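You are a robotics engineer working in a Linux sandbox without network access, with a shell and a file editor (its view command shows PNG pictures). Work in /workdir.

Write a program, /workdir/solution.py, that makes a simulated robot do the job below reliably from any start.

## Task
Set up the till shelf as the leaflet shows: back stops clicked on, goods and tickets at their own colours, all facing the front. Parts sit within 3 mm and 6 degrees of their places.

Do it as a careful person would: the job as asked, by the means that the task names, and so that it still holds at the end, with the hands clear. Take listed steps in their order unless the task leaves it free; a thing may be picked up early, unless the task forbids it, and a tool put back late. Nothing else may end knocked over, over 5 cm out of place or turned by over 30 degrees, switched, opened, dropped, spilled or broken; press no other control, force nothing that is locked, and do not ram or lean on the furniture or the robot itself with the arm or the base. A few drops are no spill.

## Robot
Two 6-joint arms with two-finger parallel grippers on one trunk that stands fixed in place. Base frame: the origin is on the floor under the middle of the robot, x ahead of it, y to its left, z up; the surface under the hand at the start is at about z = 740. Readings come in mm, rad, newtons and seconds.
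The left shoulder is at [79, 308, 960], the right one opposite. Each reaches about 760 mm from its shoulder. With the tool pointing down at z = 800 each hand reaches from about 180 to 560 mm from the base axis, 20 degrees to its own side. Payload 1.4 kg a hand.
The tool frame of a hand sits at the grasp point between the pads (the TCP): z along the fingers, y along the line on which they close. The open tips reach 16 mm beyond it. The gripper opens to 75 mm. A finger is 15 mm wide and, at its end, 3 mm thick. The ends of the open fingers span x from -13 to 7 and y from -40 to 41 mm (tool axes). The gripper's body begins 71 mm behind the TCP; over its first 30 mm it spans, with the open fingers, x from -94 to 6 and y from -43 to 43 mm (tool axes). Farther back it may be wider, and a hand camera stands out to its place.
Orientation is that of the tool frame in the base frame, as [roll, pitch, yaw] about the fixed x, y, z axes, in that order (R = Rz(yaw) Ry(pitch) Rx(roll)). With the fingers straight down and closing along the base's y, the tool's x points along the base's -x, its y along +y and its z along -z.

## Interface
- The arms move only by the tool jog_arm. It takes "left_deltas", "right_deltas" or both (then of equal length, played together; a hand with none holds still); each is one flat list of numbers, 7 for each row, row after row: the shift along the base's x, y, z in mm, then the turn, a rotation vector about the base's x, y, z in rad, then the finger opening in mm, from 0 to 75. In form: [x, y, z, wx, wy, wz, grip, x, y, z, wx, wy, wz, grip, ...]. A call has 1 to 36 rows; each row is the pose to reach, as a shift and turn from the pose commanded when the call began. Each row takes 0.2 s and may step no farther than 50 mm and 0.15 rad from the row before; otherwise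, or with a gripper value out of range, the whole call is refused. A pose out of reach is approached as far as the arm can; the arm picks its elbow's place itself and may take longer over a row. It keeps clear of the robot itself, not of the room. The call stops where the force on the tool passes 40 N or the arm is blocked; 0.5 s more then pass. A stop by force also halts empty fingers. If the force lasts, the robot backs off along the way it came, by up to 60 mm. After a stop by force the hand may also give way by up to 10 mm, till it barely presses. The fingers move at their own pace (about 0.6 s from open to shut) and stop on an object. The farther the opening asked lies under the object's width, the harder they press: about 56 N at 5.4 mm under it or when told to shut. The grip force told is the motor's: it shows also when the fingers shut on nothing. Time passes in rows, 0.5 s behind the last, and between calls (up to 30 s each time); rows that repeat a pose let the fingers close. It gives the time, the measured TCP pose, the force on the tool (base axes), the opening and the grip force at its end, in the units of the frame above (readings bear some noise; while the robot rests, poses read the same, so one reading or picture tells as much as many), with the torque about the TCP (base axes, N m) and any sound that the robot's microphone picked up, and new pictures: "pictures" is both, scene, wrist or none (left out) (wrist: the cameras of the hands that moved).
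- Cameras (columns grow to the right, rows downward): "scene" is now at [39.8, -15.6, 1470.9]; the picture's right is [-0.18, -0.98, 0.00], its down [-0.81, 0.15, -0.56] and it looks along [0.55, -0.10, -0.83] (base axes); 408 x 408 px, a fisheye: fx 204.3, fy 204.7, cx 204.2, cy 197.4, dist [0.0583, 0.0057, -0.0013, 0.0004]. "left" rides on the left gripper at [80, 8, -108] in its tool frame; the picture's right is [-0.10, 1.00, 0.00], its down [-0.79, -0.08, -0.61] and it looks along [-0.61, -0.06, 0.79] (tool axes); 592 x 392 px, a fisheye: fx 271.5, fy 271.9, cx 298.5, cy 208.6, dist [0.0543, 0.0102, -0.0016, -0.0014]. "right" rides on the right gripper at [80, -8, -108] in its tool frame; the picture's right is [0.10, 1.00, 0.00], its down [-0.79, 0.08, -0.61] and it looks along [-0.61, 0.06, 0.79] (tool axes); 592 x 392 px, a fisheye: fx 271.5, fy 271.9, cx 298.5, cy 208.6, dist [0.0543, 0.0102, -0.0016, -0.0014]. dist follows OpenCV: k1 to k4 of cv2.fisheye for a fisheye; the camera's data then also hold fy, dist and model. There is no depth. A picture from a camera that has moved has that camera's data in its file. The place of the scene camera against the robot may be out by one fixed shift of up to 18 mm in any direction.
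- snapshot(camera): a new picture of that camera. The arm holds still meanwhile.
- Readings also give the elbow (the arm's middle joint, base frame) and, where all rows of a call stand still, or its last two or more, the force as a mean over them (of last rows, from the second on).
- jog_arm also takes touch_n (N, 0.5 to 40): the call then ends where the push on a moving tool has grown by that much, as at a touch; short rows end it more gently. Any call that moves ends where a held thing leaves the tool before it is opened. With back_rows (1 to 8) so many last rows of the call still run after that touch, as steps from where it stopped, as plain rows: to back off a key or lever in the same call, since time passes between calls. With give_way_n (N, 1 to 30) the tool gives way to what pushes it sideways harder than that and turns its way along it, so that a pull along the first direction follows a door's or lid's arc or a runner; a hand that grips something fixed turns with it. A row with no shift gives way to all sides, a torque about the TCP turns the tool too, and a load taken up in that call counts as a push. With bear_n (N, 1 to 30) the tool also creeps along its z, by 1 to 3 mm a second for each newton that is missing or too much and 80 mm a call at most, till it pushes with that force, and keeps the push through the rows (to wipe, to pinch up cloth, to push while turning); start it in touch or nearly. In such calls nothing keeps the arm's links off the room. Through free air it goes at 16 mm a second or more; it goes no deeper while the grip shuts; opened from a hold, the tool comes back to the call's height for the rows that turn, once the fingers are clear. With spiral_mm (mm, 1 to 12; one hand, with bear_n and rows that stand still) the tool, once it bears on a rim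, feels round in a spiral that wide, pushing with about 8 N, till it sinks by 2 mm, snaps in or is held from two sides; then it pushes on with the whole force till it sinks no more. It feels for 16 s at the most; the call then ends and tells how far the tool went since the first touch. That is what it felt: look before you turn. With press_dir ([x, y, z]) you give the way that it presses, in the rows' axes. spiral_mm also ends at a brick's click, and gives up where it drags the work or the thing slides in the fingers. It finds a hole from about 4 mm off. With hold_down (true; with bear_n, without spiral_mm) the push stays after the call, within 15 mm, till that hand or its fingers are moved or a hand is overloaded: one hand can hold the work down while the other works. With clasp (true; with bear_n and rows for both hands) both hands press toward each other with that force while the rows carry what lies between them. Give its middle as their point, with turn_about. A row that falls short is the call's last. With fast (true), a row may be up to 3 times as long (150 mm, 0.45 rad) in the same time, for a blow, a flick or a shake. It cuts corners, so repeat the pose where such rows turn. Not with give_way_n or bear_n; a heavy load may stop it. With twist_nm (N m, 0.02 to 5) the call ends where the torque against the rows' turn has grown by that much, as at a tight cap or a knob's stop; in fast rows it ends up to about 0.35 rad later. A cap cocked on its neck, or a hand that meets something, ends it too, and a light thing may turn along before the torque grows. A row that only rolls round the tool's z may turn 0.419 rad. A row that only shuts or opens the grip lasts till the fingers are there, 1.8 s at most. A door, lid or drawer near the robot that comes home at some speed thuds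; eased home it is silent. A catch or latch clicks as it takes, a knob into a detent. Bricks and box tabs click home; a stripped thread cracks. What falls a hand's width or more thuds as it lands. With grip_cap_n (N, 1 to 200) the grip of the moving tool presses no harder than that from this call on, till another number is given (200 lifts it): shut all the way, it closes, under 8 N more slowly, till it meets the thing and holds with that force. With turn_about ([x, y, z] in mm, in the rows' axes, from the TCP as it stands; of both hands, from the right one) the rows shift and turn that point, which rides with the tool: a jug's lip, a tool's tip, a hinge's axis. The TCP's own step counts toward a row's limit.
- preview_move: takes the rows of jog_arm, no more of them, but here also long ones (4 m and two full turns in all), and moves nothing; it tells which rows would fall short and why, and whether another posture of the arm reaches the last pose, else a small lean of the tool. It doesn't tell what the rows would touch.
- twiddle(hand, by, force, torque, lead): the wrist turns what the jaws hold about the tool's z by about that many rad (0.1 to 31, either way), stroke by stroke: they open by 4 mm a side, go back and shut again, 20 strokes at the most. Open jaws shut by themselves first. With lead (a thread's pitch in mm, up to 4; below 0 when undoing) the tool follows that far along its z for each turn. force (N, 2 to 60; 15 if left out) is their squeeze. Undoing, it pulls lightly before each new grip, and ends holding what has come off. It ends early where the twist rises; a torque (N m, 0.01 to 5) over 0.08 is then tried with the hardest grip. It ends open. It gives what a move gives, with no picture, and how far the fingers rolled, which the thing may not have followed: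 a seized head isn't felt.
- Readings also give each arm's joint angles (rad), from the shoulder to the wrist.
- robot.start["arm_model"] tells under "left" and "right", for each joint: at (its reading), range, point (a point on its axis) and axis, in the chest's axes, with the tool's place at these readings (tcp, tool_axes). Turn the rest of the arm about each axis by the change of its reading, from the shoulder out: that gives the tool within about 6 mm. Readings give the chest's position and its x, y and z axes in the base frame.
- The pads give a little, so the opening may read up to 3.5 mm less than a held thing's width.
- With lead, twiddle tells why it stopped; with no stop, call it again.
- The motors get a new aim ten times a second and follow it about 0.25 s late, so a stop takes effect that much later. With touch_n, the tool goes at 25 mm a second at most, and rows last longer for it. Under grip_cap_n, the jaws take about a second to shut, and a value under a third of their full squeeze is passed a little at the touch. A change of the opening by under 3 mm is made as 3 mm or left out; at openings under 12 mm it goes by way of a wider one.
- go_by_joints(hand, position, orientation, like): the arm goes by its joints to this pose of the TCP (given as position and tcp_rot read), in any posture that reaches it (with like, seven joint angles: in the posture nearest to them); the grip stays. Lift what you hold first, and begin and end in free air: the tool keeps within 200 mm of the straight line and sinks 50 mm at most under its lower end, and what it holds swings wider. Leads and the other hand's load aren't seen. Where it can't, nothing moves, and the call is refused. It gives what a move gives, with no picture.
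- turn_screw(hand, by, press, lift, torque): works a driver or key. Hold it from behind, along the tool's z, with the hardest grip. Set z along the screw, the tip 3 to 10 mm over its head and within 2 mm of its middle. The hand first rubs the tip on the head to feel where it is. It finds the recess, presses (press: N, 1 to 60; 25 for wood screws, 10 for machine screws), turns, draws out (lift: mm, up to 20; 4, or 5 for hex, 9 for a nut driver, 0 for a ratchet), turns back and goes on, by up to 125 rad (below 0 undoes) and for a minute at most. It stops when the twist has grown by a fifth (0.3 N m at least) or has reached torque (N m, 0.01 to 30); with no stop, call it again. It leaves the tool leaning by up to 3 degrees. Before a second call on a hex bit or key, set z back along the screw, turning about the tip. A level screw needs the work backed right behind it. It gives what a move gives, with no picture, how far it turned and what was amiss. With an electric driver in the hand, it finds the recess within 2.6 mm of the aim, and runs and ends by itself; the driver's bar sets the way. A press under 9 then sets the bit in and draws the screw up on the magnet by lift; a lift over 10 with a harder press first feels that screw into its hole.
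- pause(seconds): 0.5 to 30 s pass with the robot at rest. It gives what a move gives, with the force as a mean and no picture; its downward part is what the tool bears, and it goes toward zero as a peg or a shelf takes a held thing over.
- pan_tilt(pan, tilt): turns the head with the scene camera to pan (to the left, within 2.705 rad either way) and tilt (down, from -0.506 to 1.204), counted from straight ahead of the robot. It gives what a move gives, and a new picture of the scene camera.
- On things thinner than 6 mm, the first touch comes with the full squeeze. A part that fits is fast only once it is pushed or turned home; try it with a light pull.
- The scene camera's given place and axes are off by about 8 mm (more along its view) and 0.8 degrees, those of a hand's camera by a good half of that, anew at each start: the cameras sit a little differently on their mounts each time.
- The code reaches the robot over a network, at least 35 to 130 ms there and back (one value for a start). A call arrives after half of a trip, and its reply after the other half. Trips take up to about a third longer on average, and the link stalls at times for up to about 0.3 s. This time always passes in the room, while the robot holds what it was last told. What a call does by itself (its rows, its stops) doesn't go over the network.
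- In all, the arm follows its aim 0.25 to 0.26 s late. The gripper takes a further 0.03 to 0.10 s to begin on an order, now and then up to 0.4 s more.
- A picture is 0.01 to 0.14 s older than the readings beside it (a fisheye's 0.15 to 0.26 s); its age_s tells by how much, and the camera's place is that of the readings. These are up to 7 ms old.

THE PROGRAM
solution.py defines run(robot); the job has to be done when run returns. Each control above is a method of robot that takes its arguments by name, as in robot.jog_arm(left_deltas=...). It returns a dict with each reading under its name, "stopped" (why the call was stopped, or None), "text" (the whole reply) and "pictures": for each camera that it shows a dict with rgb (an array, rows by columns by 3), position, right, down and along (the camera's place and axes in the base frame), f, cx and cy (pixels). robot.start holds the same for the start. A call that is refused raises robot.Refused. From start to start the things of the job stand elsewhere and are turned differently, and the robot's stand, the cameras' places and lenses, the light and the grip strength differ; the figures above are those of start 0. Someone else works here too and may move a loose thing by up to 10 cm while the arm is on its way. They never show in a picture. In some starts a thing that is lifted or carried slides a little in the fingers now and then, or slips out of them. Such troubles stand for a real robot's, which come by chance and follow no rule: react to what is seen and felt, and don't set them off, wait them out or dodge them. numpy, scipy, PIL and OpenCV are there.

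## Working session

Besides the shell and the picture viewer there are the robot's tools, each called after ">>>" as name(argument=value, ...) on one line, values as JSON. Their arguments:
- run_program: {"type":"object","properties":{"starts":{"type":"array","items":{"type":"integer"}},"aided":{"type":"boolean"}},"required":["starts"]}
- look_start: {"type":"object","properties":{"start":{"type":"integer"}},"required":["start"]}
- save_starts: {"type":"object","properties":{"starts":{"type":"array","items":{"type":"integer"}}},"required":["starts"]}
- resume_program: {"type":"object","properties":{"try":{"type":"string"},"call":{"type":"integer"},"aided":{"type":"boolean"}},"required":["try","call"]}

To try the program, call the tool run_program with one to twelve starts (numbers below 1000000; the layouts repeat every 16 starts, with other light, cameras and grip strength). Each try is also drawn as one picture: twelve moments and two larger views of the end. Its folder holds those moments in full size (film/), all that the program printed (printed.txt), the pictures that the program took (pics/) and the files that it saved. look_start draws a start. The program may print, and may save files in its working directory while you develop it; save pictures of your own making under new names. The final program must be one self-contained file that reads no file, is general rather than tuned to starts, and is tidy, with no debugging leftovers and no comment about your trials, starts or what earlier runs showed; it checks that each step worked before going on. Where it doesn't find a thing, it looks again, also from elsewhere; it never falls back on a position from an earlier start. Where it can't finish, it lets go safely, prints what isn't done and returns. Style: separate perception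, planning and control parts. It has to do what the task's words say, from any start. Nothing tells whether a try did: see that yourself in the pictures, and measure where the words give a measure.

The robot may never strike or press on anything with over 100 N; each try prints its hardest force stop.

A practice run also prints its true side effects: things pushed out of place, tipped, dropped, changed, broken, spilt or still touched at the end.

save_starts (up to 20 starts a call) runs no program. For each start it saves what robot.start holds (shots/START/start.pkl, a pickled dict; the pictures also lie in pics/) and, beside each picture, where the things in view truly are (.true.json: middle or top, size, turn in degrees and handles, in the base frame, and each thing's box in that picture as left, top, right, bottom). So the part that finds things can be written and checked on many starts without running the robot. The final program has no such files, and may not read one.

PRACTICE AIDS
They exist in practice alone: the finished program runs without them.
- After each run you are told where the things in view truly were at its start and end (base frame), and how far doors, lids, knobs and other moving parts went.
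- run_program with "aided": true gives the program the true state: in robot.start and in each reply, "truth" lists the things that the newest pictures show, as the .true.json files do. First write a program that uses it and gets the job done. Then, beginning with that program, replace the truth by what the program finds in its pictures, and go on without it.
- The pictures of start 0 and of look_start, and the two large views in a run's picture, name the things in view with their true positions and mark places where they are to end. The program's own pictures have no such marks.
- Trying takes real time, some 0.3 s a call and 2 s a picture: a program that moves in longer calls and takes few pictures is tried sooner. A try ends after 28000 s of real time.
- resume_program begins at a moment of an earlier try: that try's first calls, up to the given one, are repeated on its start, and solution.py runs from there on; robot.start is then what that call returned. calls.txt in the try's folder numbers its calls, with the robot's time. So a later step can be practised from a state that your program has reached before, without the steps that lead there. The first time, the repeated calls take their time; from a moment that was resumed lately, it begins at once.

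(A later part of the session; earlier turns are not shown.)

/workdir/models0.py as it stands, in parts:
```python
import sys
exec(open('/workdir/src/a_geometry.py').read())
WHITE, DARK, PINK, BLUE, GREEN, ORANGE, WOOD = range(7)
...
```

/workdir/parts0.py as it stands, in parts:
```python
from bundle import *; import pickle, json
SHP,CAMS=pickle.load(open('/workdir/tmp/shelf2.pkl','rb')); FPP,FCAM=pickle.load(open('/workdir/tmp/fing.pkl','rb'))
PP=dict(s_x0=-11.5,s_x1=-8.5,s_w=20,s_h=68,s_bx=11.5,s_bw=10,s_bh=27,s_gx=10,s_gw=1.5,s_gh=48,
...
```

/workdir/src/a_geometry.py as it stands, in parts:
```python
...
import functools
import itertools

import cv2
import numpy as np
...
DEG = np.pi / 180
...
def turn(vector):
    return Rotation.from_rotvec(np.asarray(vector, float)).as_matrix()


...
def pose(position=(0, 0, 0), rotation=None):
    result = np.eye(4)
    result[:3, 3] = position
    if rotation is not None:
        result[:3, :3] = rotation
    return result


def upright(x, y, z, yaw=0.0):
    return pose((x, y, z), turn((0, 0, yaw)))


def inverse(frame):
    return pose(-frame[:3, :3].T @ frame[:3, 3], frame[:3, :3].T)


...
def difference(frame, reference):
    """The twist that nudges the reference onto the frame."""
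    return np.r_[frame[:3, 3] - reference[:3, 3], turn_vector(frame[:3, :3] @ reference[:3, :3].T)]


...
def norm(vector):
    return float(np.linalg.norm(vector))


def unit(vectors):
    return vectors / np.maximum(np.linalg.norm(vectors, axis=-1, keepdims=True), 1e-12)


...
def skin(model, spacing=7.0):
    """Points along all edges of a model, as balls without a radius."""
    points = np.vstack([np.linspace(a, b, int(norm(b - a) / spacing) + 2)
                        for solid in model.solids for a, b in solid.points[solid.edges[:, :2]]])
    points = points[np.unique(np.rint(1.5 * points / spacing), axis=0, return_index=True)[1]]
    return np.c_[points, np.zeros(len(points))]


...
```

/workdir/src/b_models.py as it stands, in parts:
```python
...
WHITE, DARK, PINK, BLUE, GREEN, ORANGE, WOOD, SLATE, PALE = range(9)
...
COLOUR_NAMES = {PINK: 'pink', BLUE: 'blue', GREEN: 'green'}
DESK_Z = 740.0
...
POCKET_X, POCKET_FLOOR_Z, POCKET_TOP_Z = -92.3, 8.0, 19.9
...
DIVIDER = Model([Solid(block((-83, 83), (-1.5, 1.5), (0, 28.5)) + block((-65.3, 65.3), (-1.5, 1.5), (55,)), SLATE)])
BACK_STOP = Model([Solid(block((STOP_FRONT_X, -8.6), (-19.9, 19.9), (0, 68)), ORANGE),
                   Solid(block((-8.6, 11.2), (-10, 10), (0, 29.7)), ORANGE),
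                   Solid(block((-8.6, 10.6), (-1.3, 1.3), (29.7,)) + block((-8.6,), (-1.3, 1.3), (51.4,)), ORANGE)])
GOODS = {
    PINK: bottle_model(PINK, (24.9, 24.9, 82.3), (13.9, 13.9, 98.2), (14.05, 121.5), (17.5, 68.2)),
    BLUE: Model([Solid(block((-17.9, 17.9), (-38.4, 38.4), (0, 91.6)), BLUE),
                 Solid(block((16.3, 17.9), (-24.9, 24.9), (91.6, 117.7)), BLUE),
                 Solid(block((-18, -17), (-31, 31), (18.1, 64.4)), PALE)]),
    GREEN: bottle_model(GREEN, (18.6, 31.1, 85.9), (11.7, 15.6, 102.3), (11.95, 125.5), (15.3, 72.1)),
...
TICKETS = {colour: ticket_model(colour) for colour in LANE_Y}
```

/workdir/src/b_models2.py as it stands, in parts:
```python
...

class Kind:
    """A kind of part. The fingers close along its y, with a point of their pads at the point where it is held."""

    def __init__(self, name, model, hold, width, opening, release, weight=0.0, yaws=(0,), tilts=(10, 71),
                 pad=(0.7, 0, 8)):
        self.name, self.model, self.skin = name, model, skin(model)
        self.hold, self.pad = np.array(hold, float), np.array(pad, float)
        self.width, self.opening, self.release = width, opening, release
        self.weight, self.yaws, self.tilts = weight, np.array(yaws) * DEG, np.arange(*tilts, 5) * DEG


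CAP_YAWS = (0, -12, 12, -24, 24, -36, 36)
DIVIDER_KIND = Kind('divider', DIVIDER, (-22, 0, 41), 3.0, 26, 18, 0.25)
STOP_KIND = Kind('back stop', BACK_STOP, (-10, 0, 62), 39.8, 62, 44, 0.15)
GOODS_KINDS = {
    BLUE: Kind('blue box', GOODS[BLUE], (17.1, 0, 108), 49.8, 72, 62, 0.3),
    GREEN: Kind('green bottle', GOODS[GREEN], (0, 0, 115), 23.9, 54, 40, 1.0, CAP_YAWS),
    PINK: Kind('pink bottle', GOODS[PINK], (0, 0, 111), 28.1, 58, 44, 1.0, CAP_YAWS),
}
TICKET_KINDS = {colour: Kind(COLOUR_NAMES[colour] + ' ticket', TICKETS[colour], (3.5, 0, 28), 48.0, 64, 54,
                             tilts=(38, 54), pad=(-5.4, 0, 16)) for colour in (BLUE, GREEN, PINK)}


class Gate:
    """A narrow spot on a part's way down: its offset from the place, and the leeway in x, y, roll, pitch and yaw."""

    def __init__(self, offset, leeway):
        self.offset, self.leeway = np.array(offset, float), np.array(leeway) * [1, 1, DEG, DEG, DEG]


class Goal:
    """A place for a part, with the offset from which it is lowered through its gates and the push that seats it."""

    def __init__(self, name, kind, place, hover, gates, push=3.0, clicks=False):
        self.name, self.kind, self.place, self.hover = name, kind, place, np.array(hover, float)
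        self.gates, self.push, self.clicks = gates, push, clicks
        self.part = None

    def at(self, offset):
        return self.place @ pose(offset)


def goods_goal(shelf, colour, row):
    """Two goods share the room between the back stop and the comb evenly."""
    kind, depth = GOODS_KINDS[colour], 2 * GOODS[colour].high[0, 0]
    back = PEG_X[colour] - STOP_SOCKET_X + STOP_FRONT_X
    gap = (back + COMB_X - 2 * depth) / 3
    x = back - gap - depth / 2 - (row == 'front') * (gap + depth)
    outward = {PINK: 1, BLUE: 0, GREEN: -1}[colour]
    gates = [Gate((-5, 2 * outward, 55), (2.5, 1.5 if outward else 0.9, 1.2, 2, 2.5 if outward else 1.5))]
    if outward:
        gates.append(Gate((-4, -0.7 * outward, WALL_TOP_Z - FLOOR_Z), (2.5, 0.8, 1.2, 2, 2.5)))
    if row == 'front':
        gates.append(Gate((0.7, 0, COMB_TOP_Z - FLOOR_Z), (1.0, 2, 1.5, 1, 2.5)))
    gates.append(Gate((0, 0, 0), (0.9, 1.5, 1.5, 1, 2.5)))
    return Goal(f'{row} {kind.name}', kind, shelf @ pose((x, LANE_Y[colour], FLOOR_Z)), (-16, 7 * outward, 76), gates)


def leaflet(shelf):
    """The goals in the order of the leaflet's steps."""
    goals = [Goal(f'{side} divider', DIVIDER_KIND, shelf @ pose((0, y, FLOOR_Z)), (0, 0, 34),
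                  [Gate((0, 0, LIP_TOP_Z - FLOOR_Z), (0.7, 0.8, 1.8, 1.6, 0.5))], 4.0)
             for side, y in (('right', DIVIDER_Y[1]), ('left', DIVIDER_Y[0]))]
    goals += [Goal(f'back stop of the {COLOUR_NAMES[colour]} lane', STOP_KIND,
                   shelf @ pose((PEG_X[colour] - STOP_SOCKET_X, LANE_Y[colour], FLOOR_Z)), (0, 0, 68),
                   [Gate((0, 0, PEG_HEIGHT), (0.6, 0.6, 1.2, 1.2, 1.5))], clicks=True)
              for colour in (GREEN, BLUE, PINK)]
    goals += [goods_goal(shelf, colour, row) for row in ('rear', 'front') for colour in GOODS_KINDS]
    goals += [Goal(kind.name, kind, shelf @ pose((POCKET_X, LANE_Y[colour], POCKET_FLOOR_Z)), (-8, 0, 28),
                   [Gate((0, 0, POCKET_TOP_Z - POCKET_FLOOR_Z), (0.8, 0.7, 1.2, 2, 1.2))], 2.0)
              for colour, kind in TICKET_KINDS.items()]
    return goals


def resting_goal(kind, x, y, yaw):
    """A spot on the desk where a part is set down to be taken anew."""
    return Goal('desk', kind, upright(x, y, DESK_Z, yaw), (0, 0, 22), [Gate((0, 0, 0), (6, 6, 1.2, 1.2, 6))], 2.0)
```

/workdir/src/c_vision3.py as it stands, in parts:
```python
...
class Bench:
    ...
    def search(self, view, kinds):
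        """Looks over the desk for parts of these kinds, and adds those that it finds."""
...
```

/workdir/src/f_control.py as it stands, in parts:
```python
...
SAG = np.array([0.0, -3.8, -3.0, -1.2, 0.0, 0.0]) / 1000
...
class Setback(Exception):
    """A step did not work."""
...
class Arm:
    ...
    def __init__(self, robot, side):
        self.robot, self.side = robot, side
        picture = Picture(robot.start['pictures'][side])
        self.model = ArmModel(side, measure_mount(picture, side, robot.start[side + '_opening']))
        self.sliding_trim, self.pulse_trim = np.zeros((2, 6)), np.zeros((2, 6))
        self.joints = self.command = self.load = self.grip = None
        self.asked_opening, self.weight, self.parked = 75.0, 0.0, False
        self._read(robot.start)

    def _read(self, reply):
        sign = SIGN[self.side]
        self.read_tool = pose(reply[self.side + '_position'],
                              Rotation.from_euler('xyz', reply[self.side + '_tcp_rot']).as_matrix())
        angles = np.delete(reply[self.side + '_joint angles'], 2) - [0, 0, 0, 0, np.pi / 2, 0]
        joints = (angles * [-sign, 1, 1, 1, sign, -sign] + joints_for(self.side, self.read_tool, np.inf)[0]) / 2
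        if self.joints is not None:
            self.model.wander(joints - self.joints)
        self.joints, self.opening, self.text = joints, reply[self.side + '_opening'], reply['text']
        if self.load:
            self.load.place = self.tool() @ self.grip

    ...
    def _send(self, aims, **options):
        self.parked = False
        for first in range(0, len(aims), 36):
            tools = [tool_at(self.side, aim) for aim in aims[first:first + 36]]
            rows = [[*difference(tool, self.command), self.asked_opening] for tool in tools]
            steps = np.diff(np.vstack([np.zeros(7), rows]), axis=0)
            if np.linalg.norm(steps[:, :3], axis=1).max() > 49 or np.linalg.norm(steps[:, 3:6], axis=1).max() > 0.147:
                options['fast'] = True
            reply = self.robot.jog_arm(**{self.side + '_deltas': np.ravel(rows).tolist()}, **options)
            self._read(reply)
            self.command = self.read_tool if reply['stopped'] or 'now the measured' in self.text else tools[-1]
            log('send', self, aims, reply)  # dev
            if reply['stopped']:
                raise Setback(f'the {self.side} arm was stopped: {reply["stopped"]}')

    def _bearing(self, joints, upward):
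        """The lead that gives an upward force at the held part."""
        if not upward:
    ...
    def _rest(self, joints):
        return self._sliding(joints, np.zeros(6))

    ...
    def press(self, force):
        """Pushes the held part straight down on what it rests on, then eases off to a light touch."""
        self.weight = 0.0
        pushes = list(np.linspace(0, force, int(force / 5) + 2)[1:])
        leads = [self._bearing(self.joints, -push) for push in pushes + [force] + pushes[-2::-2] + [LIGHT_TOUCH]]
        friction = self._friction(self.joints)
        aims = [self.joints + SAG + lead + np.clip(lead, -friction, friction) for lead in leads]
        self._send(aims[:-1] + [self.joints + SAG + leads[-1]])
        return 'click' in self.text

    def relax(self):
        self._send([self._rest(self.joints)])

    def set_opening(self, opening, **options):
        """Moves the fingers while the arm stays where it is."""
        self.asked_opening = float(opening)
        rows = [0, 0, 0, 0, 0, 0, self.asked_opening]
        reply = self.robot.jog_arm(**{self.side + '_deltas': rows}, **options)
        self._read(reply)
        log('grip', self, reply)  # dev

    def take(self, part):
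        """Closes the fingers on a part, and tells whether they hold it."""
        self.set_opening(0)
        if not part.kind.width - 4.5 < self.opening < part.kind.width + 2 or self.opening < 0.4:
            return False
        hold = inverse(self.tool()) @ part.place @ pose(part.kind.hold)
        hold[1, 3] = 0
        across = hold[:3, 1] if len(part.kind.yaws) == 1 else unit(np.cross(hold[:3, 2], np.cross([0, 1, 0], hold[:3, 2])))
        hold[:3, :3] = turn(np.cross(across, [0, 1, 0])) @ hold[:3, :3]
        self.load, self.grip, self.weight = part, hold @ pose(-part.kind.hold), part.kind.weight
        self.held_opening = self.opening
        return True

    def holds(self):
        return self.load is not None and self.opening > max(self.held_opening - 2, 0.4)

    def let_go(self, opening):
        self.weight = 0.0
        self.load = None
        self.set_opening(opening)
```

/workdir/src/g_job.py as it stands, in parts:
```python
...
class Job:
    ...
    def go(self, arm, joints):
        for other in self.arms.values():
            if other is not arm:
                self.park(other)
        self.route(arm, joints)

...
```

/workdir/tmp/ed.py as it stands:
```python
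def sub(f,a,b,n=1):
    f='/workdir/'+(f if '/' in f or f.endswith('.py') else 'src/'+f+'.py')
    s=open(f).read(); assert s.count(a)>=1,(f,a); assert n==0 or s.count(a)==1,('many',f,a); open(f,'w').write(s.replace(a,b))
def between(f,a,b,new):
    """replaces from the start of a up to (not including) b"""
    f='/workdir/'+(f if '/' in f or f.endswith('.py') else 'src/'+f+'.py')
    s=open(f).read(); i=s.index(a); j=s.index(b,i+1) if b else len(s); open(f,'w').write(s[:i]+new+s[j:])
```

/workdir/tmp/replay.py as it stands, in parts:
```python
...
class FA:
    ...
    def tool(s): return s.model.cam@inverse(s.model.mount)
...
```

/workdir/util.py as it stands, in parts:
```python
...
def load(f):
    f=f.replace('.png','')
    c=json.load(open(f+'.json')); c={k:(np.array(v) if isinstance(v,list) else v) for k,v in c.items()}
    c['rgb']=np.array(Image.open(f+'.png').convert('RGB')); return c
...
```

```bash
cd /workdir && cat devtail.py build.py lg.py tmp/ed.py tmp/replay.py ov.py
```

```text
import os, pickle, time, traceback
ONLY = None
_T0 = time.time(); _LOG = []; _NOW = [0.0]; _N = [0]
np.set_printoptions(precision=1, suppress=True, linewidth=200, floatmode='fixed')
def skipped(goal):
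    return ONLY is not None and not any(w in goal.name for w in ONLY)
def _w(*a):
    with open('log.txt', 'a') as f: print('%4d %6.1f' % (_N[0], _NOW[0]), *a, file=f)
def _tw(t): return '%s %s' % (np.array(t[:3]), np.array(t[3:]) / DEG)
def _overlay(view, name):
    sc = 2; pic = view.picture; im = cv2.resize(pic.rgb, None, fx=sc, fy=sc, interpolation=cv2.INTER_CUBIC)
    for t in view.traced():
        o = view.outline(t, 4); px, _ = o.seen(pic, inverse(view.camera) @ t.place)
        for q, cr in zip(px, o.before == o.behind):
            cv2.circle(im, tuple(np.rint(((q + .5) * sc - .5) * 16).astype(int)), 10, (0, 255, 255) if cr else (255, 0, 0) if view.lacks(t) else (255, 255, 0), -1, cv2.LINE_AA, 4)
    cv2.imwrite(name, im[::-1, ::-1, ::-1])
def log(what, *a):
    if what == 'send':
        arm, aims, r = a; _LOG.append(('send', _N[0], arm.side, np.array(aims), arm.joints, r['stopped'], r[arm.side + '_contact_force'], arm.weight))
    elif what == 'follow':
        arm, joints, heading = a; _LOG.append(('follow', _N[0], arm.side, joints, heading, arm.joints, arm.weight, arm.sliding_trim.copy()))
        _w('follow', arm.side[0], len(joints) - 1, 'rows, short', np.rint((joints[-1] - arm.joints) * 1000).astype(int), heading, 'mm', arm.model.tool(joints[-1])[:3, 3] - arm.tool()[:3, 3], 'open %.1f' % arm.opening)
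    elif what == 'pulse':
        arm, want, got, lead = a; _LOG.append(('pulse', _N[0], arm.side, want, got, lead, arm.joints, arm.weight))
        _w('   pulse', np.rint(want * 1000).astype(int), '->', np.rint(got * 1000).astype(int))
    elif what == 'settle': _w('  miss', a[1])
    elif what == 'grip': _w('grip', a[0].asked_opening, '->', a[0].opening, 'N', a[1][a[0].side + '_gripper_force'], a[1]['stopped'])
    elif what == 'look':
        arm, view, cam, focus = a; tool0 = cam @ inverse(arm.model.mount); tool1 = view.camera @ inverse(arm.model.mount)
        s = ' '.join('%s:%.2f/%d' % (''.join(w[0] for w in t.name.split()) + ('*' if t is focus or t is arm.load else ''), view.support[t], view.count[t]) for t in view.count if view.count[t] > 10)
        _w('LOOK', arm.side[0], 'tool', _tw(difference(tool1, tool0)), ('grip ' + _tw(difference(arm.load.place, tool1 @ arm.grip))) if arm.load else '', s)
        _LOG.append(('look', _N[0], arm.side, arm.joints, arm.opening, arm.model.mount, cam, view.doubt, view.camera, view.doubt_left, arm.grip if arm.load else None, [(t.name, t.place, t.spread, t in view.riders) for t in view.things], arm.weight))
    elif what == 'route': _w('route', a[0].side, None if a[1] is None else [np.rint(a[0].model.tool(v)[:3, 3]).astype(int).tolist() for v in a[1]])
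    elif what == 'plan':
        t = a[0]; z = t.grasp[:3, 2]; _w('PLAN', t.part.name, np.rint(t.part.place[:3, 3]), 'yaw %.0f' % (yaw_of(t.part.place) / DEG), '->', t.goal.name, np.rint(t.goal.place[:2, 3]), t.arm.side, 'tilt %.0f yaw %.0f cost %.1f' % (np.arccos(-z[2]) / DEG, np.arctan2(z[1], z[0]) / DEG, t.cost))
    elif what == 'survey': _w('survey', a[0].bench.shelf.place[:2, 3], '%.1f' % (yaw_of(a[0].bench.shelf.place) / DEG), [(p.name, *np.rint(p.place[:2, 3]).astype(int).tolist()) for p in a[0].bench.parts])
    elif what == 'offset': _w('OFF', a[0], a[1].name, _tw(offset_from(a[1], a[2])))
    elif what == 'sought':
        if a[4]: _w('SOUGHT', a[0].name, _tw(difference(a[0].place, a[1])), 'support %.2f -> %.2f' % (a[2].support.get(a[0], -1), a[3].support[a[0]]))
    else: _w(what, *a)
class _Counted:
    def __init__(self, robot): self._r = robot; self.start = robot.start; self.Refused = robot.Refused
    def __getattr__(self, name):
        f = getattr(self._r, name)
        def call(**kw):
            _N[0] += 1; r = f(**kw)
            if 'time_s' in r: _NOW[0] = r['time_s']
            odd = [l for l in r.get('text', '').split('\n') if l and not l.startswith(('left_', 'right_', 'time', 'chest', 'head', 'left joints allow', 'right joints allow', 'stops so far', 'mean force'))]
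            if odd and name != 'snapshot' and name != 'pan_tilt': _w('!!', odd)
            return r
        return call
_run = run
def run(robot):
    try: _run(_Counted(robot))
    except Exception: _w(traceback.format_exc()); print(traceback.format_exc()[-200:])
    pickle.dump(_LOG, open('log.pkl', 'wb')); print('wall %.0f s, sim %.0f s, calls %d' % (time.time() - _T0, _NOW[0], _N[0]))
"""build.py [final] [NAME=value ...]: writes solution.py (dev build unless 'final')."""
import glob,sys,re
def source(final=False,settings=()):
    s='\n\n\n'.join(open(f).read().strip('\n') for f in sorted(glob.glob('/workdir/src/*.py')))+'\n'
    if final: return ''.join(l for l in s.splitlines(True) if not l.rstrip().endswith('# dev'))
    return s+'\n\n'+open('/workdir/devtail.py').read()+''.join(x+'\n' for x in settings)
if __name__=='__main__':
    a=sys.argv[1:]
    open('/workdir/solution.py','w').write(source('final' in a,[x for x in a if x!='final']))
"""lg.py run lo hi [full]: compact log"""
import sys,re
run,lo,hi=sys.argv[1],int(sys.argv[2]),int(sys.argv[3]); mode=sys.argv[4] if len(sys.argv)>4 else ''
import glob
run=glob.glob('/workdir/runs/'+run.replace('/','_start')) [0]
for l in open(run+'/log.txt'):
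    m=re.match(r'\s*(\d+)\s+([\d.]+) (.*)',l.rstrip())
    if not m or not lo<=int(m[1])<=hi: continue
    t=re.sub(r' +',' ',m[3]).replace('[ ','[').replace('-0.0','0').replace('0.0 ','0 ').replace('0.0]','0]') if 0 else re.sub(r'(?<![\d.])-?0\.0\b','0',re.sub(r' +',' ',m[3]).replace('[ ','['))
    if 'b' in mode and t.startswith((' miss',' pulse','route','follow','OFF plunged')): continue
    if 'b' in mode and t.startswith('LOOK') and 'l' not in mode: continue
    if t.startswith('LOOK') and 'a' not in mode: t=' '.join(w for w in t.split(' ') if ':' not in w or '*' in w or w.startswith('s:') or float(w.split(':')[1].split('/')[0])<.4 and int(w.split('/')[1])>21)
    print(m[1],t[:260])
def sub(f,a,b,n=1):
    f='/workdir/'+(f if '/' in f or f.endswith('.py') else 'src/'+f+'.py')
    s=open(f).read(); assert s.count(a)>=1,(f,a); assert n==0 or s.count(a)==1,('many',f,a); open(f,'w').write(s.replace(a,b))
def between(f,a,b,new):
    """replaces from the start of a up to (not including) b"""
    f='/workdir/'+(f if '/' in f or f.endswith('.py') else 'src/'+f+'.py')
    s=open(f).read(); i=s.index(a); j=s.index(b,i+1) if b else len(s); open(f,'w').write(s[:i]+new+s[j:])
"""replay.py run lo hi: re-runs Bench.look on logged pictures (logged camera predictions), carrying the grip"""
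import sys; sys.path.insert(0,'/workdir')
from dev import *
import dev
def _p(*a): print(*a)
dev._w=_p; dev._N[0]=0
run=glob.glob('runs/'+sys.argv[1].replace('/','_start'))[0]; L=looks(run); lo,hi=int(sys.argv[2]),int(sys.argv[3]); foc=sys.argv[4] if len(sys.argv)>4 else None
class FM:
    calibrated=True
    def camera(s,j): return s.cam,s.doubt,None
    def learn(s,j,v): pass
class FA:
    load=None; first_grip=None; joints=None; weight=0
    def tool(s): return s.model.cam@inverse(s.model.mount)
A=FA(); A.model=FM(); prev=None; ims=[]
for n,e in L.items():
    if not lo<=n<=hi: continue
    _,n,side,q,op,mount,cam0,doubt,cam,left,grip,things,w,f=e
    v=view_of(run,e); B=Bench.__new__(Bench); B.things=[t for t in v.things if t.name!='hand']; B.parts=[t for t in B.things if isinstance(t,Part)]
    B.shelf=([t for t in B.things if t.name=='shelf']+[None])[0]
    for p in B.parts: p.expect(SPREAD_STANDING if p.spread[0]==2.5 else SPREAD_GUESSED if p.spread[0]==8 else SPREAD_SLOTTED)
    A.side=side; A.opening=op; A.model.cam,A.model.doubt,A.model.mount=cam0,doubt,mount
    A.load=v.riders[1] if len(v.riders)>1 else None
    if A.load:
        if prev is None: A.grip=A.first_grip=grip; g0=grip
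        A.load.place=A.tool()@A.grip
    prev=A.load; focus=None
    if foc and not A.load: focus=min((p for p in B.parts if foc in p.name),key=lambda p:norm(p.place[:3,3]-A.tool()[:3,3]),default=None)
    t0=time.time(); lg=dev.log; dev.log=lambda what,*a: lg(what,*a) if what=='sought' else None
    view=B.look(A,v.picture,focus); dev.log=lg
    t=A.load or focus
    print(n,'%.1fs'%(time.time()-t0),'shelf %.2f'%view.support.get(B.shelf,-1), t and (t.name,'%.2f/%d'%(view.support.get(t,-1),view.count.get(t,0))), dev._tw(difference(inverse(g0)@A.grip,pose())) if A.load else t and (t.place[:3,3],'%.1f'%(yaw_of(t.place)/DEG)))
    ims.append(cv2.resize(draw(view,2),None,fx=.5,fy=.5,interpolation=cv2.INTER_AREA))
util.save(ims[:6],'tmp/a.png',3)
"""ov.py run scale n n n [x0 y0 x1 y1 as box=..] -> tmp/a.png"""
from dev import *
run=sys.argv[1]; sc=float(sys.argv[2]); L=looks(run); ims=[]; box=None; cols=None; raw=False
for a in sys.argv[3:]:
    if a.startswith('box='): box=list(map(int,a[4:].split(','))); continue
    if a.startswith('cols='): cols=int(a[5:]); continue
    if a=='raw': raw=not raw; continue
    v=view_of(run,L[int(a)]); k=max(2,int(np.ceil(sc)))
    im=draw(v,k) if not raw else cv2.resize(v.picture.rgb,None,fx=k,fy=k,interpolation=cv2.INTER_CUBIC)[::-1,::-1].copy()
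    if box: im=im[box[1]*k:box[3]*k,box[0]*k:box[2]*k]
    im=cv2.resize(im,None,fx=sc/k,fy=sc/k,interpolation=cv2.INTER_AREA); cv2.putText(im,a,(4,16),0,.6,(255,255,0),2); ims.append(im)
util.save(ims,'tmp/a.png',cols or min(len(ims),max(1,1800//ims[0].shape[1])))
```

```bash
cd /workdir && ls; ls runs | tail -8; python - <<'E'
import json,glob
f=sorted(glob.glob('/workdir/shots/0/pics/*.true.json'))
print(f)
d=json.load(open(f[-1]))
for e in (d if isinstance(d,list) else d.get('things',d))[:30]: print(e)
E
cat dev.py; cat tmp/t14.py
```

```text
build.py
bundle.py
dev.py
devtail.py
exp1.py
exp10.py
exp2.py
exp3.py
exp4.py
exp5.py
exp6.py
exp7.py
exp8.py
exp9.py
explore_head.py
kin.py
kin0.py
lg.py
models0.py
mont.py
ov.py
parts0.py
pics
runs
shots
show_truth.py
solution.py
src
start0
tmp
util.py
015_start0
016_start0
017_start0
018_start0
018_start1
018_start5
019_start0
019_start5
['/workdir/shots/0/pics/000_left.true.json', '/workdir/shots/0/pics/000_right.true.json', '/workdir/shots/0/pics/000_scene.true.json']
{'name': 'shelf divider', 'centre': [540.0, 153.0, 775.0], 'size': [3.0, 166.0, 55.0], 'yaw': -90.0, 'tilt': 0, 'foot_top_z': [748.0, 803.0], 'box': [141, 187, 144, 220]}
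{'name': 'shelf divider', 'centre': [540.0, 107.0, 775.0], 'size': [3.0, 166.0, 55.0], 'yaw': -90.0, 'tilt': 0, 'foot_top_z': [748.0, 803.0], 'box': [151, 184, 156, 219]}
{'name': 'bubble mix bottle', 'centre': [539.0, -269.0, 801.0], 'size': [50.0, 50.0, 122.0], 'yaw': -85.0, 'tilt': 0, 'foot_top_z': [740.0, 862.0], 'box': [233, 173, 247, 194]}
{'name': 'bubble mix bottle', 'centre': [639.0, -370.0, 801.0], 'size': [50.0, 50.0, 122.0], 'yaw': -102.0, 'tilt': 0, 'foot_top_z': [740.0, 862.0], 'box': [247, 154, 262, 177]}
{'name': 'pink price ticket', 'centre': [585.0, 225.0, 769.0], 'size': [48.0, 3.0, 42.0], 'yaw': -90.0, 'tilt': 0, 'foot_top_z': [748.0, 790.0], 'box': [121, 193, 133, 199]}
{'name': 'cotton bud box', 'centre': [637.0, -256.0, 799.0], 'size': [77.0, 36.0, 118.0], 'yaw': -115.0, 'tilt': 0, 'foot_top_z': [740.0, 858.0], 'box': [222, 156, 242, 182]}
{'name': 'cotton bud box', 'centre': [435.0, -390.0, 799.0], 'size': [77.0, 36.0, 118.0], 'yaw': -98.0, 'tilt': 0, 'foot_top_z': [740.0, 858.0], 'box': [262, 203, 274, 212]}
{'name': 'blue price ticket', 'centre': [465.0, 225.0, 769.0], 'size': [48.0, 3.0, 42.0], 'yaw': -90.0, 'tilt': 0, 'foot_top_z': [748.0, 790.0], 'box': [120, 217, 133, 224]}
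{'name': 'hand gel bottle', 'centre': [465.0, -243.0, 803.0], 'size': [63.0, 38.0, 126.0], 'yaw': -109.0, 'tilt': 0, 'foot_top_z': [740.0, 866.0], 'box': [231, 189, 248, 212]}
{'name': 'hand gel bottle', 'centre': [540.0, -378.0, 803.0], 'size': [63.0, 38.0, 126.0], 'yaw': -106.0, 'tilt': 0, 'foot_top_z': [740.0, 866.0]}
{'name': 'green price ticket', 'centre': [525.0, 225.0, 769.0], 'size': [48.0, 3.0, 42.0], 'yaw': -90.0, 'tilt': 0, 'foot_top_z': [748.0, 790.0], 'box': [121, 204, 133, 210]}
{'name': 'back stop', 'centre': [443.0, 295.0, 774.0], 'size': [40.0, 23.0, 68.0], 'yaw': -82.0, 'tilt': 0, 'foot_top_z': [740.0, 808.0], 'box': [103, 224, 118, 235]}
{'name': 'back stop', 'centre': [540.0, 312.0, 774.0], 'size': [40.0, 23.0, 68.0], 'yaw': -81.0, 'tilt': 0, 'foot_top_z': [740.0, 808.0], 'box': [101, 204, 116, 215]}
{'name': 'back stop', 'centre': [727.0, 272.0, 774.0], 'size': [40.0, 23.0, 68.0], 'yaw': -95.0, 'tilt': 0, 'foot_top_z': [740.0, 808.0], 'box': [113, 169, 126, 180]}
{'name': 'till shelf', 'centre': [534.0, -50.0, 774.0], 'size': [214.0, 185.0, 69.0], 'yaw': -90.0, 'tilt': 0, 'foot_top_z': [740.0, 809.0], 'box': [163, 172, 220, 223]}
import os; os.environ.setdefault('OMP_NUM_THREADS','1'); os.environ.setdefault('OPENBLAS_NUM_THREADS','1')
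import sys,pickle,json,time,glob; sys.path.insert(0,'/workdir')
import build,util
exec(compile(build.source(),'SRC','exec'))
np.set_printoptions(precision=1,suppress=True,linewidth=170,floatmode="fixed")
def draw(view,sc=2,box=None,flip=True,things=None):
    pic=view.picture; im=cv2.resize(pic.rgb,None,fx=sc,fy=sc,interpolation=cv2.INTER_CUBIC)
    for t in things or view.traced():
        o=view.outline(t,1.5 if sc>2 else 2.5); px,_=o.seen(pic,inverse(view.camera)@t.place)
        for q,cr in zip(px,o.before==o.behind):
            cv2.circle(im,tuple(np.rint(((q+.5)*sc-.5)*16).astype(int)),8,(0,255,255) if cr else (255,0,0) if view.lacks(t) else (255,255,0),-1,cv2.LINE_AA,4)
    if box: im=im[box[1]*sc:box[3]*sc,box[0]*sc:box[2]*sc]
    return im[::-1,::-1].copy() if flip else im
KINDS={k.name:k for k in [DIVIDER_KIND,STOP_KIND,*GOODS_KINDS.values(),*TICKET_KINDS.values()]}
def looks(run):
    L=[e for e in pickle.load(open(run+'/log.pkl','rb')) if e[0]=='look']
    F=sorted((f for f in glob.glob(run+'/pics/*.png') if 'scene' not in f and '/000_' not in f),key=lambda f:int(f.split('/')[-1].split('_')[0]))
    return {e[1]:e+(f,) for e,f in zip(L,F)}
def view_of(run,e):
    _,n,side,q,op,mount,cam0,doubt,cam,left,grip,things,w,f=e
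    pic=Picture(util.load(f)); T=[];R=[]
    for name,place,spread,rider in things:
        t=Part(KINDS[name],place,spread) if name in KINDS else Thing(name,{'shelf':SHELF,'racks':RACKS,'hand':hand_mask(round(op))}[name],place,spread)
        (R if rider else T).append(t)
    return View(pic,cam,doubt,T,R)
import sys; sys.path.insert(0,'/workdir')
from dev import *
LAY=pickle.load(open('tmp/layouts.pkl','rb'))
SH={s:(534,-50) for s in range(16)}; SH.update({s:(534,-100) for s in (1,4,14)}); SH.update({s:(484,300) for s in (5,6,10,15)})
KN={'hand gel bottle':GOODS_KINDS[GREEN],'bubble mix bottle':GOODS_KINDS[PINK],'cotton bud box':GOODS_KINDS[BLUE],'back stop':STOP_KIND,'shelf divider':DIVIDER_KIND,**{COLOUR_NAMES[c]+' price ticket':k for c,k in TICKET_KINDS.items()}}
for s in (map(int,sys.argv[1:]) if sys.argv[1:] else range(16)):
    t0=time.time(); sh=upright(SH[s][0]+6,SH[s][1],740); goals=leaflet(sh)
    parts=[Part(KN[t['name']],upright(*t['centre'][:2],t['foot_top_z'][0],(t['yaw']+90)*DEG),None) for t in LAY[s] if t['name'] in KN]
    things=[Thing('shelf',SHELF,sh),Thing('racks',RACKS,sh)]+parts
    arms=[ArmModel(x,nominal_mount(x)[0]) for x in SIGN]; fav=None; out=[]; q={a:PARKED[a.side] for a in arms}
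    for g in goals:
        while g.part is None:
            tr=cheapest(plan_transfer(arms,things,p,g,fav) for p in parts if p.kind is g.kind and p not in [o.part for o in goals])
            if tr is None: out.append('NONE:'+g.name); break
            a=tr.arm; z=tr.grasp[:3,2]; txt='%s%s%.0f/%.0f'%('>' if tr.goal is not g else '',a.side[0].upper(),np.arccos(-z[2])/DEG,tr.cost)
            if fav and fav is not a:
                if plan_route(fav,Room(things,fav),q[fav],PARKED[fav.side],hand_balls(60)) is None: txt+='!park'
                q[fav]=PARKED[fav.side]
            fav=a
            if plan_route(a,Room(things,a),q[a],a.reach(tr.standoff)[0],hand_balls(g.kind.opening)) is None: txt+='!go'
            rest=[t for t in things if t is not tr.part]
            if plan_route(a,Room(rest,a),a.reach(shifted(tr.part.place@tr.grasp,LIFT*UP))[0],a.reach(tr.goal.at(tr.goal.hover)@tr.grasp)[0],loaded_balls(g.kind,inverse(tr.grasp))) is None: txt+='!carry'
            tr.part.place=tr.goal.place; tr.goal.part=tr.part
            q[a]=a.reach(way_out(a,Room(things,a),tr.goal.place@tr.grasp,g.kind.release)[1])[0]; out.append(txt)
    print(s,' '.join(out),'%.0fs'%(time.time()-t0),flush=True)
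```

View /workdir/start0/pics/000_scene.png

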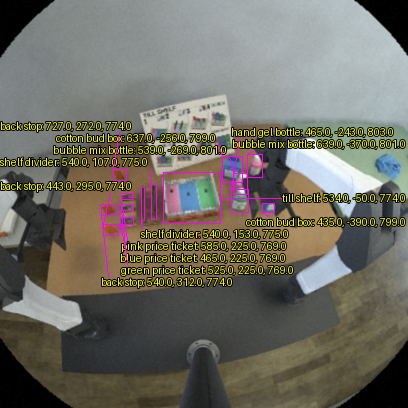

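```bash
cd /workdir && cat runs/01[5-9]*/log.txt | grep '!!' | sed 's/^ *[0-9]* *[0-9.]* //' | sed 's/[0-9][0-9.]*/N/g' | sort | uniq -c | sort -rn | cut -c1-330 | head -20; head -5 runs/018_start0/calls.txt | cut -c1-200; ls runs/018_start0; python lg.py 018/0 0 700 b | grep -i 'ticket' | head -30
```

```text
      9 !! ['heard: snap']
      6 !! ['heard: crack']
      3 !! ['heard: thud']
      2 !! ['heard: thud, thud']
      1 !! ['stopped in row N (left hand): the force on the tool passed its limit at N N (the readings are from after the stop); the commanded pose is now the measured one']
      1 !! ['heard: thud, thud, thud']
1 1.6 s go_by_joints
2 3.4 s go_by_joints
3 4.8 s pan_tilt
4 5.9 s pause
5 6.0 s snapshot
calls.txt
film
film.png
log.pkl
log.txt
pics
printed.txt
solution.py
5 survey [530.7 -42.8] -0.5 [('divider', 532, 114), ('divider', 532, 160), ('blue ticket', 458, 233), ('green ticket', 518, 232), ('pink ticket', 578, 232), ('green bottle', 526, -360), ('green bottle', 454, -227), ('pink bottle', 624, -352), ('pink bottle', 530
227 survey [530.7 -42.8] -0.5 [('divider', 529, -78), ('divider', 528, 5), ('blue ticket', 457, 233), ('green ticket', 519, 232), ('pink ticket', 578, 231), ('green bottle', 528, -372), ('green bottle', 454, -234), ('pink bottle', 627, -364), ('pink bottle', 529, 
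234 survey [530.7 -42.8] -0.5 [('divider', 529, -78), ('divider', 528, 5), ('blue ticket', 457, 233), ('green ticket', 519, 232), ('pink ticket', 578, 231), ('green bottle', 529, -371), ('green bottle', 455, -234), ('pink bottle', 628, -364), ('pink bottle', 529, 
310 survey [530.7 -42.8] -0.5 [('divider', 529, -78), ('divider', 528, 6), ('blue ticket', 457, 232), ('green ticket', 518, 232), ('pink ticket', 578, 231), ('green bottle', 515, -112), ('green bottle', 454, -234), ('pink bottle', 629, -365), ('pink bottle', 535, 
323 survey [530.7 -42.8] -0.5 [('divider', 529, -78), ('divider', 528, 6), ('blue ticket', 457, 232), ('green ticket', 518, 232), ('pink ticket', 578, 231), ('green bottle', 515, -112), ('green bottle', 454, -234), ('pink bottle', 628, -365), ('pink bottle', 535, 
439 PLAN blue ticket [458.0 232.0 748.0] yaw -1 -> blue ticket [438.0 -35.0] left tilt 38 yaw 0 cost 26.8
442 PLAN blue ticket [458.0 233.0 748.0] yaw -1 -> blue ticket [438.0 -35.0] left tilt 38 yaw 0 cost 20.7
478 OFF seen blue ticket [2.5 0.5 9.6] [0.9 -7.2 1.0]
479 OFF lowered blue ticket [2.8 -0.9 9.7] [-0.2 -1.3 0.4]
481 OFF seated blue ticket [1.8 -0.5 9.5] [0.2 -1.5 0.4]
484 SOUGHT blue ticket [0.1 0 -0.1] [-0.1 0.6 -0.2] support 0.51
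484 OFF left blue ticket [1.8 -0.3 8.8] [-0.3 -0.2 -0.1]
484 PLAN green ticket [519.0 232.0 747.0] yaw -1 -> green ticket [438.0 -112.0] left tilt 38 yaw 0 cost 21.6
486 PLAN green ticket [519.0 232.0 747.0] yaw -1 -> green ticket [438.0 -112.0] left tilt 38 yaw 0 cost 21.6
502 OFF seen green ticket [1.1 0.5 8.0] [1.1 -0.5 0.8]
503 OFF lowered green ticket [1.4 0.3 0.6] [0.2 -0.7 0.5]
505 SOUGHT green ticket [1.4 0 1.6] [-0.1 -8.4 1.4] support 0.82
505 OFF seated green ticket [3.6 0.6 1.5] [1.0 -9.7 0.9]
508 OFF left green ticket [3.2 0.3 0] [-0.1 -10.9 0.3]
508 PLAN pink ticket [580.0 232.0 748.0] yaw -1 -> pink ticket [439.0 35.0] left tilt 38 yaw 0 cost 20.5
510 PLAN pink ticket [580.0 232.0 748.0] yaw -1 -> pink ticket [439.0 35.0] left tilt 38 yaw 0 cost 20.4
520 SOUGHT pink ticket [3.7 0.3 1.7] [0.7 -11.0 1.7] support 0.60
543 OFF seen pink ticket [-2.3 -0.5 14.1] [-0.6 -10.2 -0.2]
574 OFF seen pink ticket [0.5 -3.7 25.7] [2.4 4.8 -0.2]
605 OFF seen pink ticket [-3.2 -3.9 31.4] [2.5 8.5 -0.1]
627 SOUGHT pink ticket [-1.9 0.4 -2.1] [0.2 10.4 0.4] support 0.54
636 OFF seen pink ticket [-2.3 2.3 40.2] [10.9 27.1 2.3]
```

```bash
cd /workdir && cat > tmp/e1.py <<'E'
import sys; sys.path.insert(0,'/workdir/tmp')
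from ed import *
# ---- leaflet
between('b_models2','class Kind:','def goods_goal','''class Kind:
    """A kind of part. The fingers close along its y, with a point of their pads at the point where it is held.
    The openings are those for taking it and for letting it go."""

    def __init__(self, name, model, hold, width, openings, squeeze, weight, yaws=(0,), tilts=(10, 86),
                 pad=(0.7, 0, 8), stands=True):
        self.name, self.model, self.skin, self.stands = name, model, skin(model), stands
        self.hold, self.pad = np.array(hold, float), np.array(pad, float)
        self.width, (self.opening, self.release), self.squeeze = width, openings, squeeze
        self.weight, self.yaws, self.tilts = weight, np.array(yaws) * DEG, np.arange(*tilts, 5) * DEG


CAP_YAWS = (0, -12, 12, -24, 24, -36, 36)
DIVIDER_KIND = Kind('divider', DIVIDER, (-22, 0, 41), 3.0, (26, 18), 200, 0.25, stands=False)
STOP_KIND = Kind('back stop', BACK_STOP, (-10, 0, 62), 39.8, (62, 44), 200, 0.15)
GOODS_KINDS = {
    BLUE: Kind('blue box', GOODS[BLUE], (17.1, 0, 108), 49.8, (72, 62), 22, 0.3),
    GREEN: Kind('green bottle', GOODS[GREEN], (0, 0, 115), 23.9, (54, 40), 45, 1.0, CAP_YAWS),
    PINK: Kind('pink bottle', GOODS[PINK], (0, 0, 111), 28.1, (58, 44), 45, 1.0, CAP_YAWS),
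}
TICKET_KINDS = {colour: Kind(COLOUR_NAMES[colour] + ' ticket', TICKETS[colour], (3.5, 0, 28), 48.0, (64, 60), 35, 0.0,
                             tilts=(38, 54), pad=(-5.4, 0, 16), stands=False) for colour in (BLUE, GREEN, PINK)}


class Gate:
    """A narrow spot on a part's way down: its offset from the place, the leeway in x, y, roll, pitch and yaw,
    and how far the part has to sink to be through."""

    def __init__(self, offset, leeway, depth=1.5):
        self.offset, self.depth = np.array(offset, float), depth
        self.leeway = np.array(leeway) * [1, 1, DEG, DEG, DEG]


class Goal:
    """A place for a part, with the offset from which it is lowered through its gates and the push that seats it."""

    def __init__(self, name, kind, place, hover, gates, push=3.0, clicks=False):
        self.name, self.kind, self.place, self.hover = name, kind, place, np.array(hover, float)
        self.gates, self.push, self.clicks = gates, push, clicks
        self.part, self.done = None, False

    def at(self, offset):
        return self.place @ pose(offset)

    def offset_of(self, part, point=(0, 0, 0)):
        """The twist by which a point of a part is off, in the goal's axes."""
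        return difference(inverse(self.place) @ part.place @ pose(point), pose(point))

    def met_by(self, part):
        offset = self.offset_of(part, part.model.centre)
        return norm(offset[:3]) < SHIFT_ALLOWED and norm(offset[3:]) < TURN_ALLOWED


''')
sub('b_models2','''class Kind:''','''SHIFT_ALLOWED, TURN_ALLOWED = 3.0, 6 * DEG


class Kind:''')
sub('b_models2',"gates.append(Gate((0, 0, 0), (0.9, 1.5, 1.5, 1, 2.5)))","gates.append(Gate((0, 0, 0), (0.9, 1.5, 1.5, 1, 2.5), -1.2))")
sub('b_models2',"[Gate((0, 0, POCKET_TOP_Z - POCKET_FLOOR_Z), (0.8, 0.7, 1.2, 2, 1.2))], 2.0)","[Gate((-0.5, 0, POCKET_TOP_Z - POCKET_FLOOR_Z), (0.9, 0.8, 1.4, 2, 1.4), 5.4)], 0.0)")
between('b_models2','def resting_goal',None,'''def resting_goal(kind, x, y, yaw):
    """A spot on the desk where a part is set down to be taken anew."""
    return Goal('desk', kind, upright(x, y, DESK_Z, yaw), (0, 0, 22),
                [Gate((0, 0, 0), (6, 6, 1.2, 1.2, 6), -1.2)], 2.0)


def rack_goal(part):
    """The slot where a part stands, to put it back."""
    return Goal('rack', part.kind, part.place, (0, 0, 34), [Gate((0, 0, 20), (1, 0.8, 1.8, 1.6, 0.7), 12)], 0.0)
''')
# ---- control
sub('f_control',"self.joints = self.command = self.load = self.grip = None","self.joints = self.command = self.load = self.grip = self.first_grip = None")
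sub('f_control',"self.asked_opening, self.weight, self.parked = 75.0, 0.0, False","self.asked_opening, self.held_opening, self.weight = 75.0, 0.0, 0.0\n        self.parked = self.heard_click = False")
sub('f_control',"""        self.joints, self.opening, self.text = joints, reply[self.side + '_opening'], reply['text']
""","""        self.joints, self.opening = joints, reply[self.side + '_opening']
        self.heard_click |= bool(re.search('heard:.*(snap|click)', reply['text']))
""")
sub('f_control',"""            self.command = self.read_tool if reply['stopped'] or 'now the measured' in self.text else tools[-1]
""","""            self.command = self.read_tool if reply['stopped'] or 'now the measured' in reply['text'] else tools[-1]
""")
sub('f_control',"""                raise Setback(f'the {self.side} arm was stopped: {reply["stopped"]}')
""","""                raise Setback(f'the {self.side} arm was stopped: {reply["stopped"]}')
            if self.load and not self.holds():
                raise Setback(f'the {self.load.name} has slipped out of the fingers')
""")
sub('f_control',"""        self._send(aims[:-1] + [self.joints + SAG + leads[-1]])
        return 'click' in self.text

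    def relax(self):
        self._send([self._rest(self.joints)])
""","""        self._send(aims[:-1] + [self.joints + SAG + leads[-1]])
""")
between('f_control','    def take(self, part):',None,'''    def take(self, part):
        """Closes the fingers on a part, which lines it up with them."""
        kind = part.kind
        self.set_opening(0, grip_cap_n=kind.squeeze)
        if not max(kind.width - 4.5, 0.4) < self.opening < kind.width + 2.5:
            self.set_opening(kind.opening)
            raise Setback(f'the fingers missed the {part.name}')
        hold, closing = inverse(self.tool()) @ part.place @ pose(kind.hold), np.array([0, 1, 0])
        hold[1, 3] = 0
        across = hold[:3, 1] if len(kind.yaws) == 1 else unit(np.cross(hold[:3, 2], np.cross(closing, hold[:3, 2])))
        hold[:3, :3] = turn(np.cross(across, closing)) @ hold[:3, :3]
        self.grip = self.first_grip = hold @ pose(-kind.hold)
        self.load, self.weight, self.held_opening, self.heard_click = part, kind.weight, self.opening, False

    def holds(self):
        return self.load is not None and self.opening > max(self.held_opening - 4, 0.4)

    def let_go(self, opening):
        self.load, self.weight = None, 0.0
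        self.set_opening(opening)
''')
sub('a_geometry',"import itertools\n","import itertools\nimport re\n")
E
python tmp/e1.py; grep -h grip runs/018_start*/log.txt | grep -v LOOK | grep 'grip 0' | awk '{print $6,$8}' | sort -n | tr '\n' ';'; grep -h follow runs/018_start1/log.txt | awk '{print $NF}' | uniq | tr '\n' ' '
```

```text
2.0 53.1;2.0 53.4;2.0 56.3;2.2 56.2;2.2 60.2;2.2 60.3;22.8 52.4;22.8 53.2;22.8 55.6;22.8 56.1;22.9 60.0;22.9 60.2;26.6 56.3;26.7 59.7;26.7 59.8;26.8 56.4;26.9 53.3;26.9 53.4;38.8 52.7;38.8 52.9;38.8 53.1;38.8 53.2;38.8 56.3;38.8 56.6;38.8 59.9;38.8 60.1;38.8 60.2;38.8 60.3;38.9 56.1;38.9 56.3;41.2 50.7;42.6 48.9;42.7 49.2;43.4 50.5;43.9 45.9;43.9 47.0;46.9 52.6;46.9 53.2;46.9 55.8;46.9 55.8;47.0 56.4;75.1 26.2 2.0 18.0 25.8 2.0 18.0 61.9 38.8 43.9 75.1 61.9 38.8 43.9 61.9 38.8 43.9 61.9 38.8 43.9 71.7 43.9 72.1 54.1 22.8 39.8 57.8 26.9 43.9 71.7 43.9 71.7 53.7 22.8 39.8 57.8 26.9 43.9 63.9 46.9 54.1 63.9 46.9 
```

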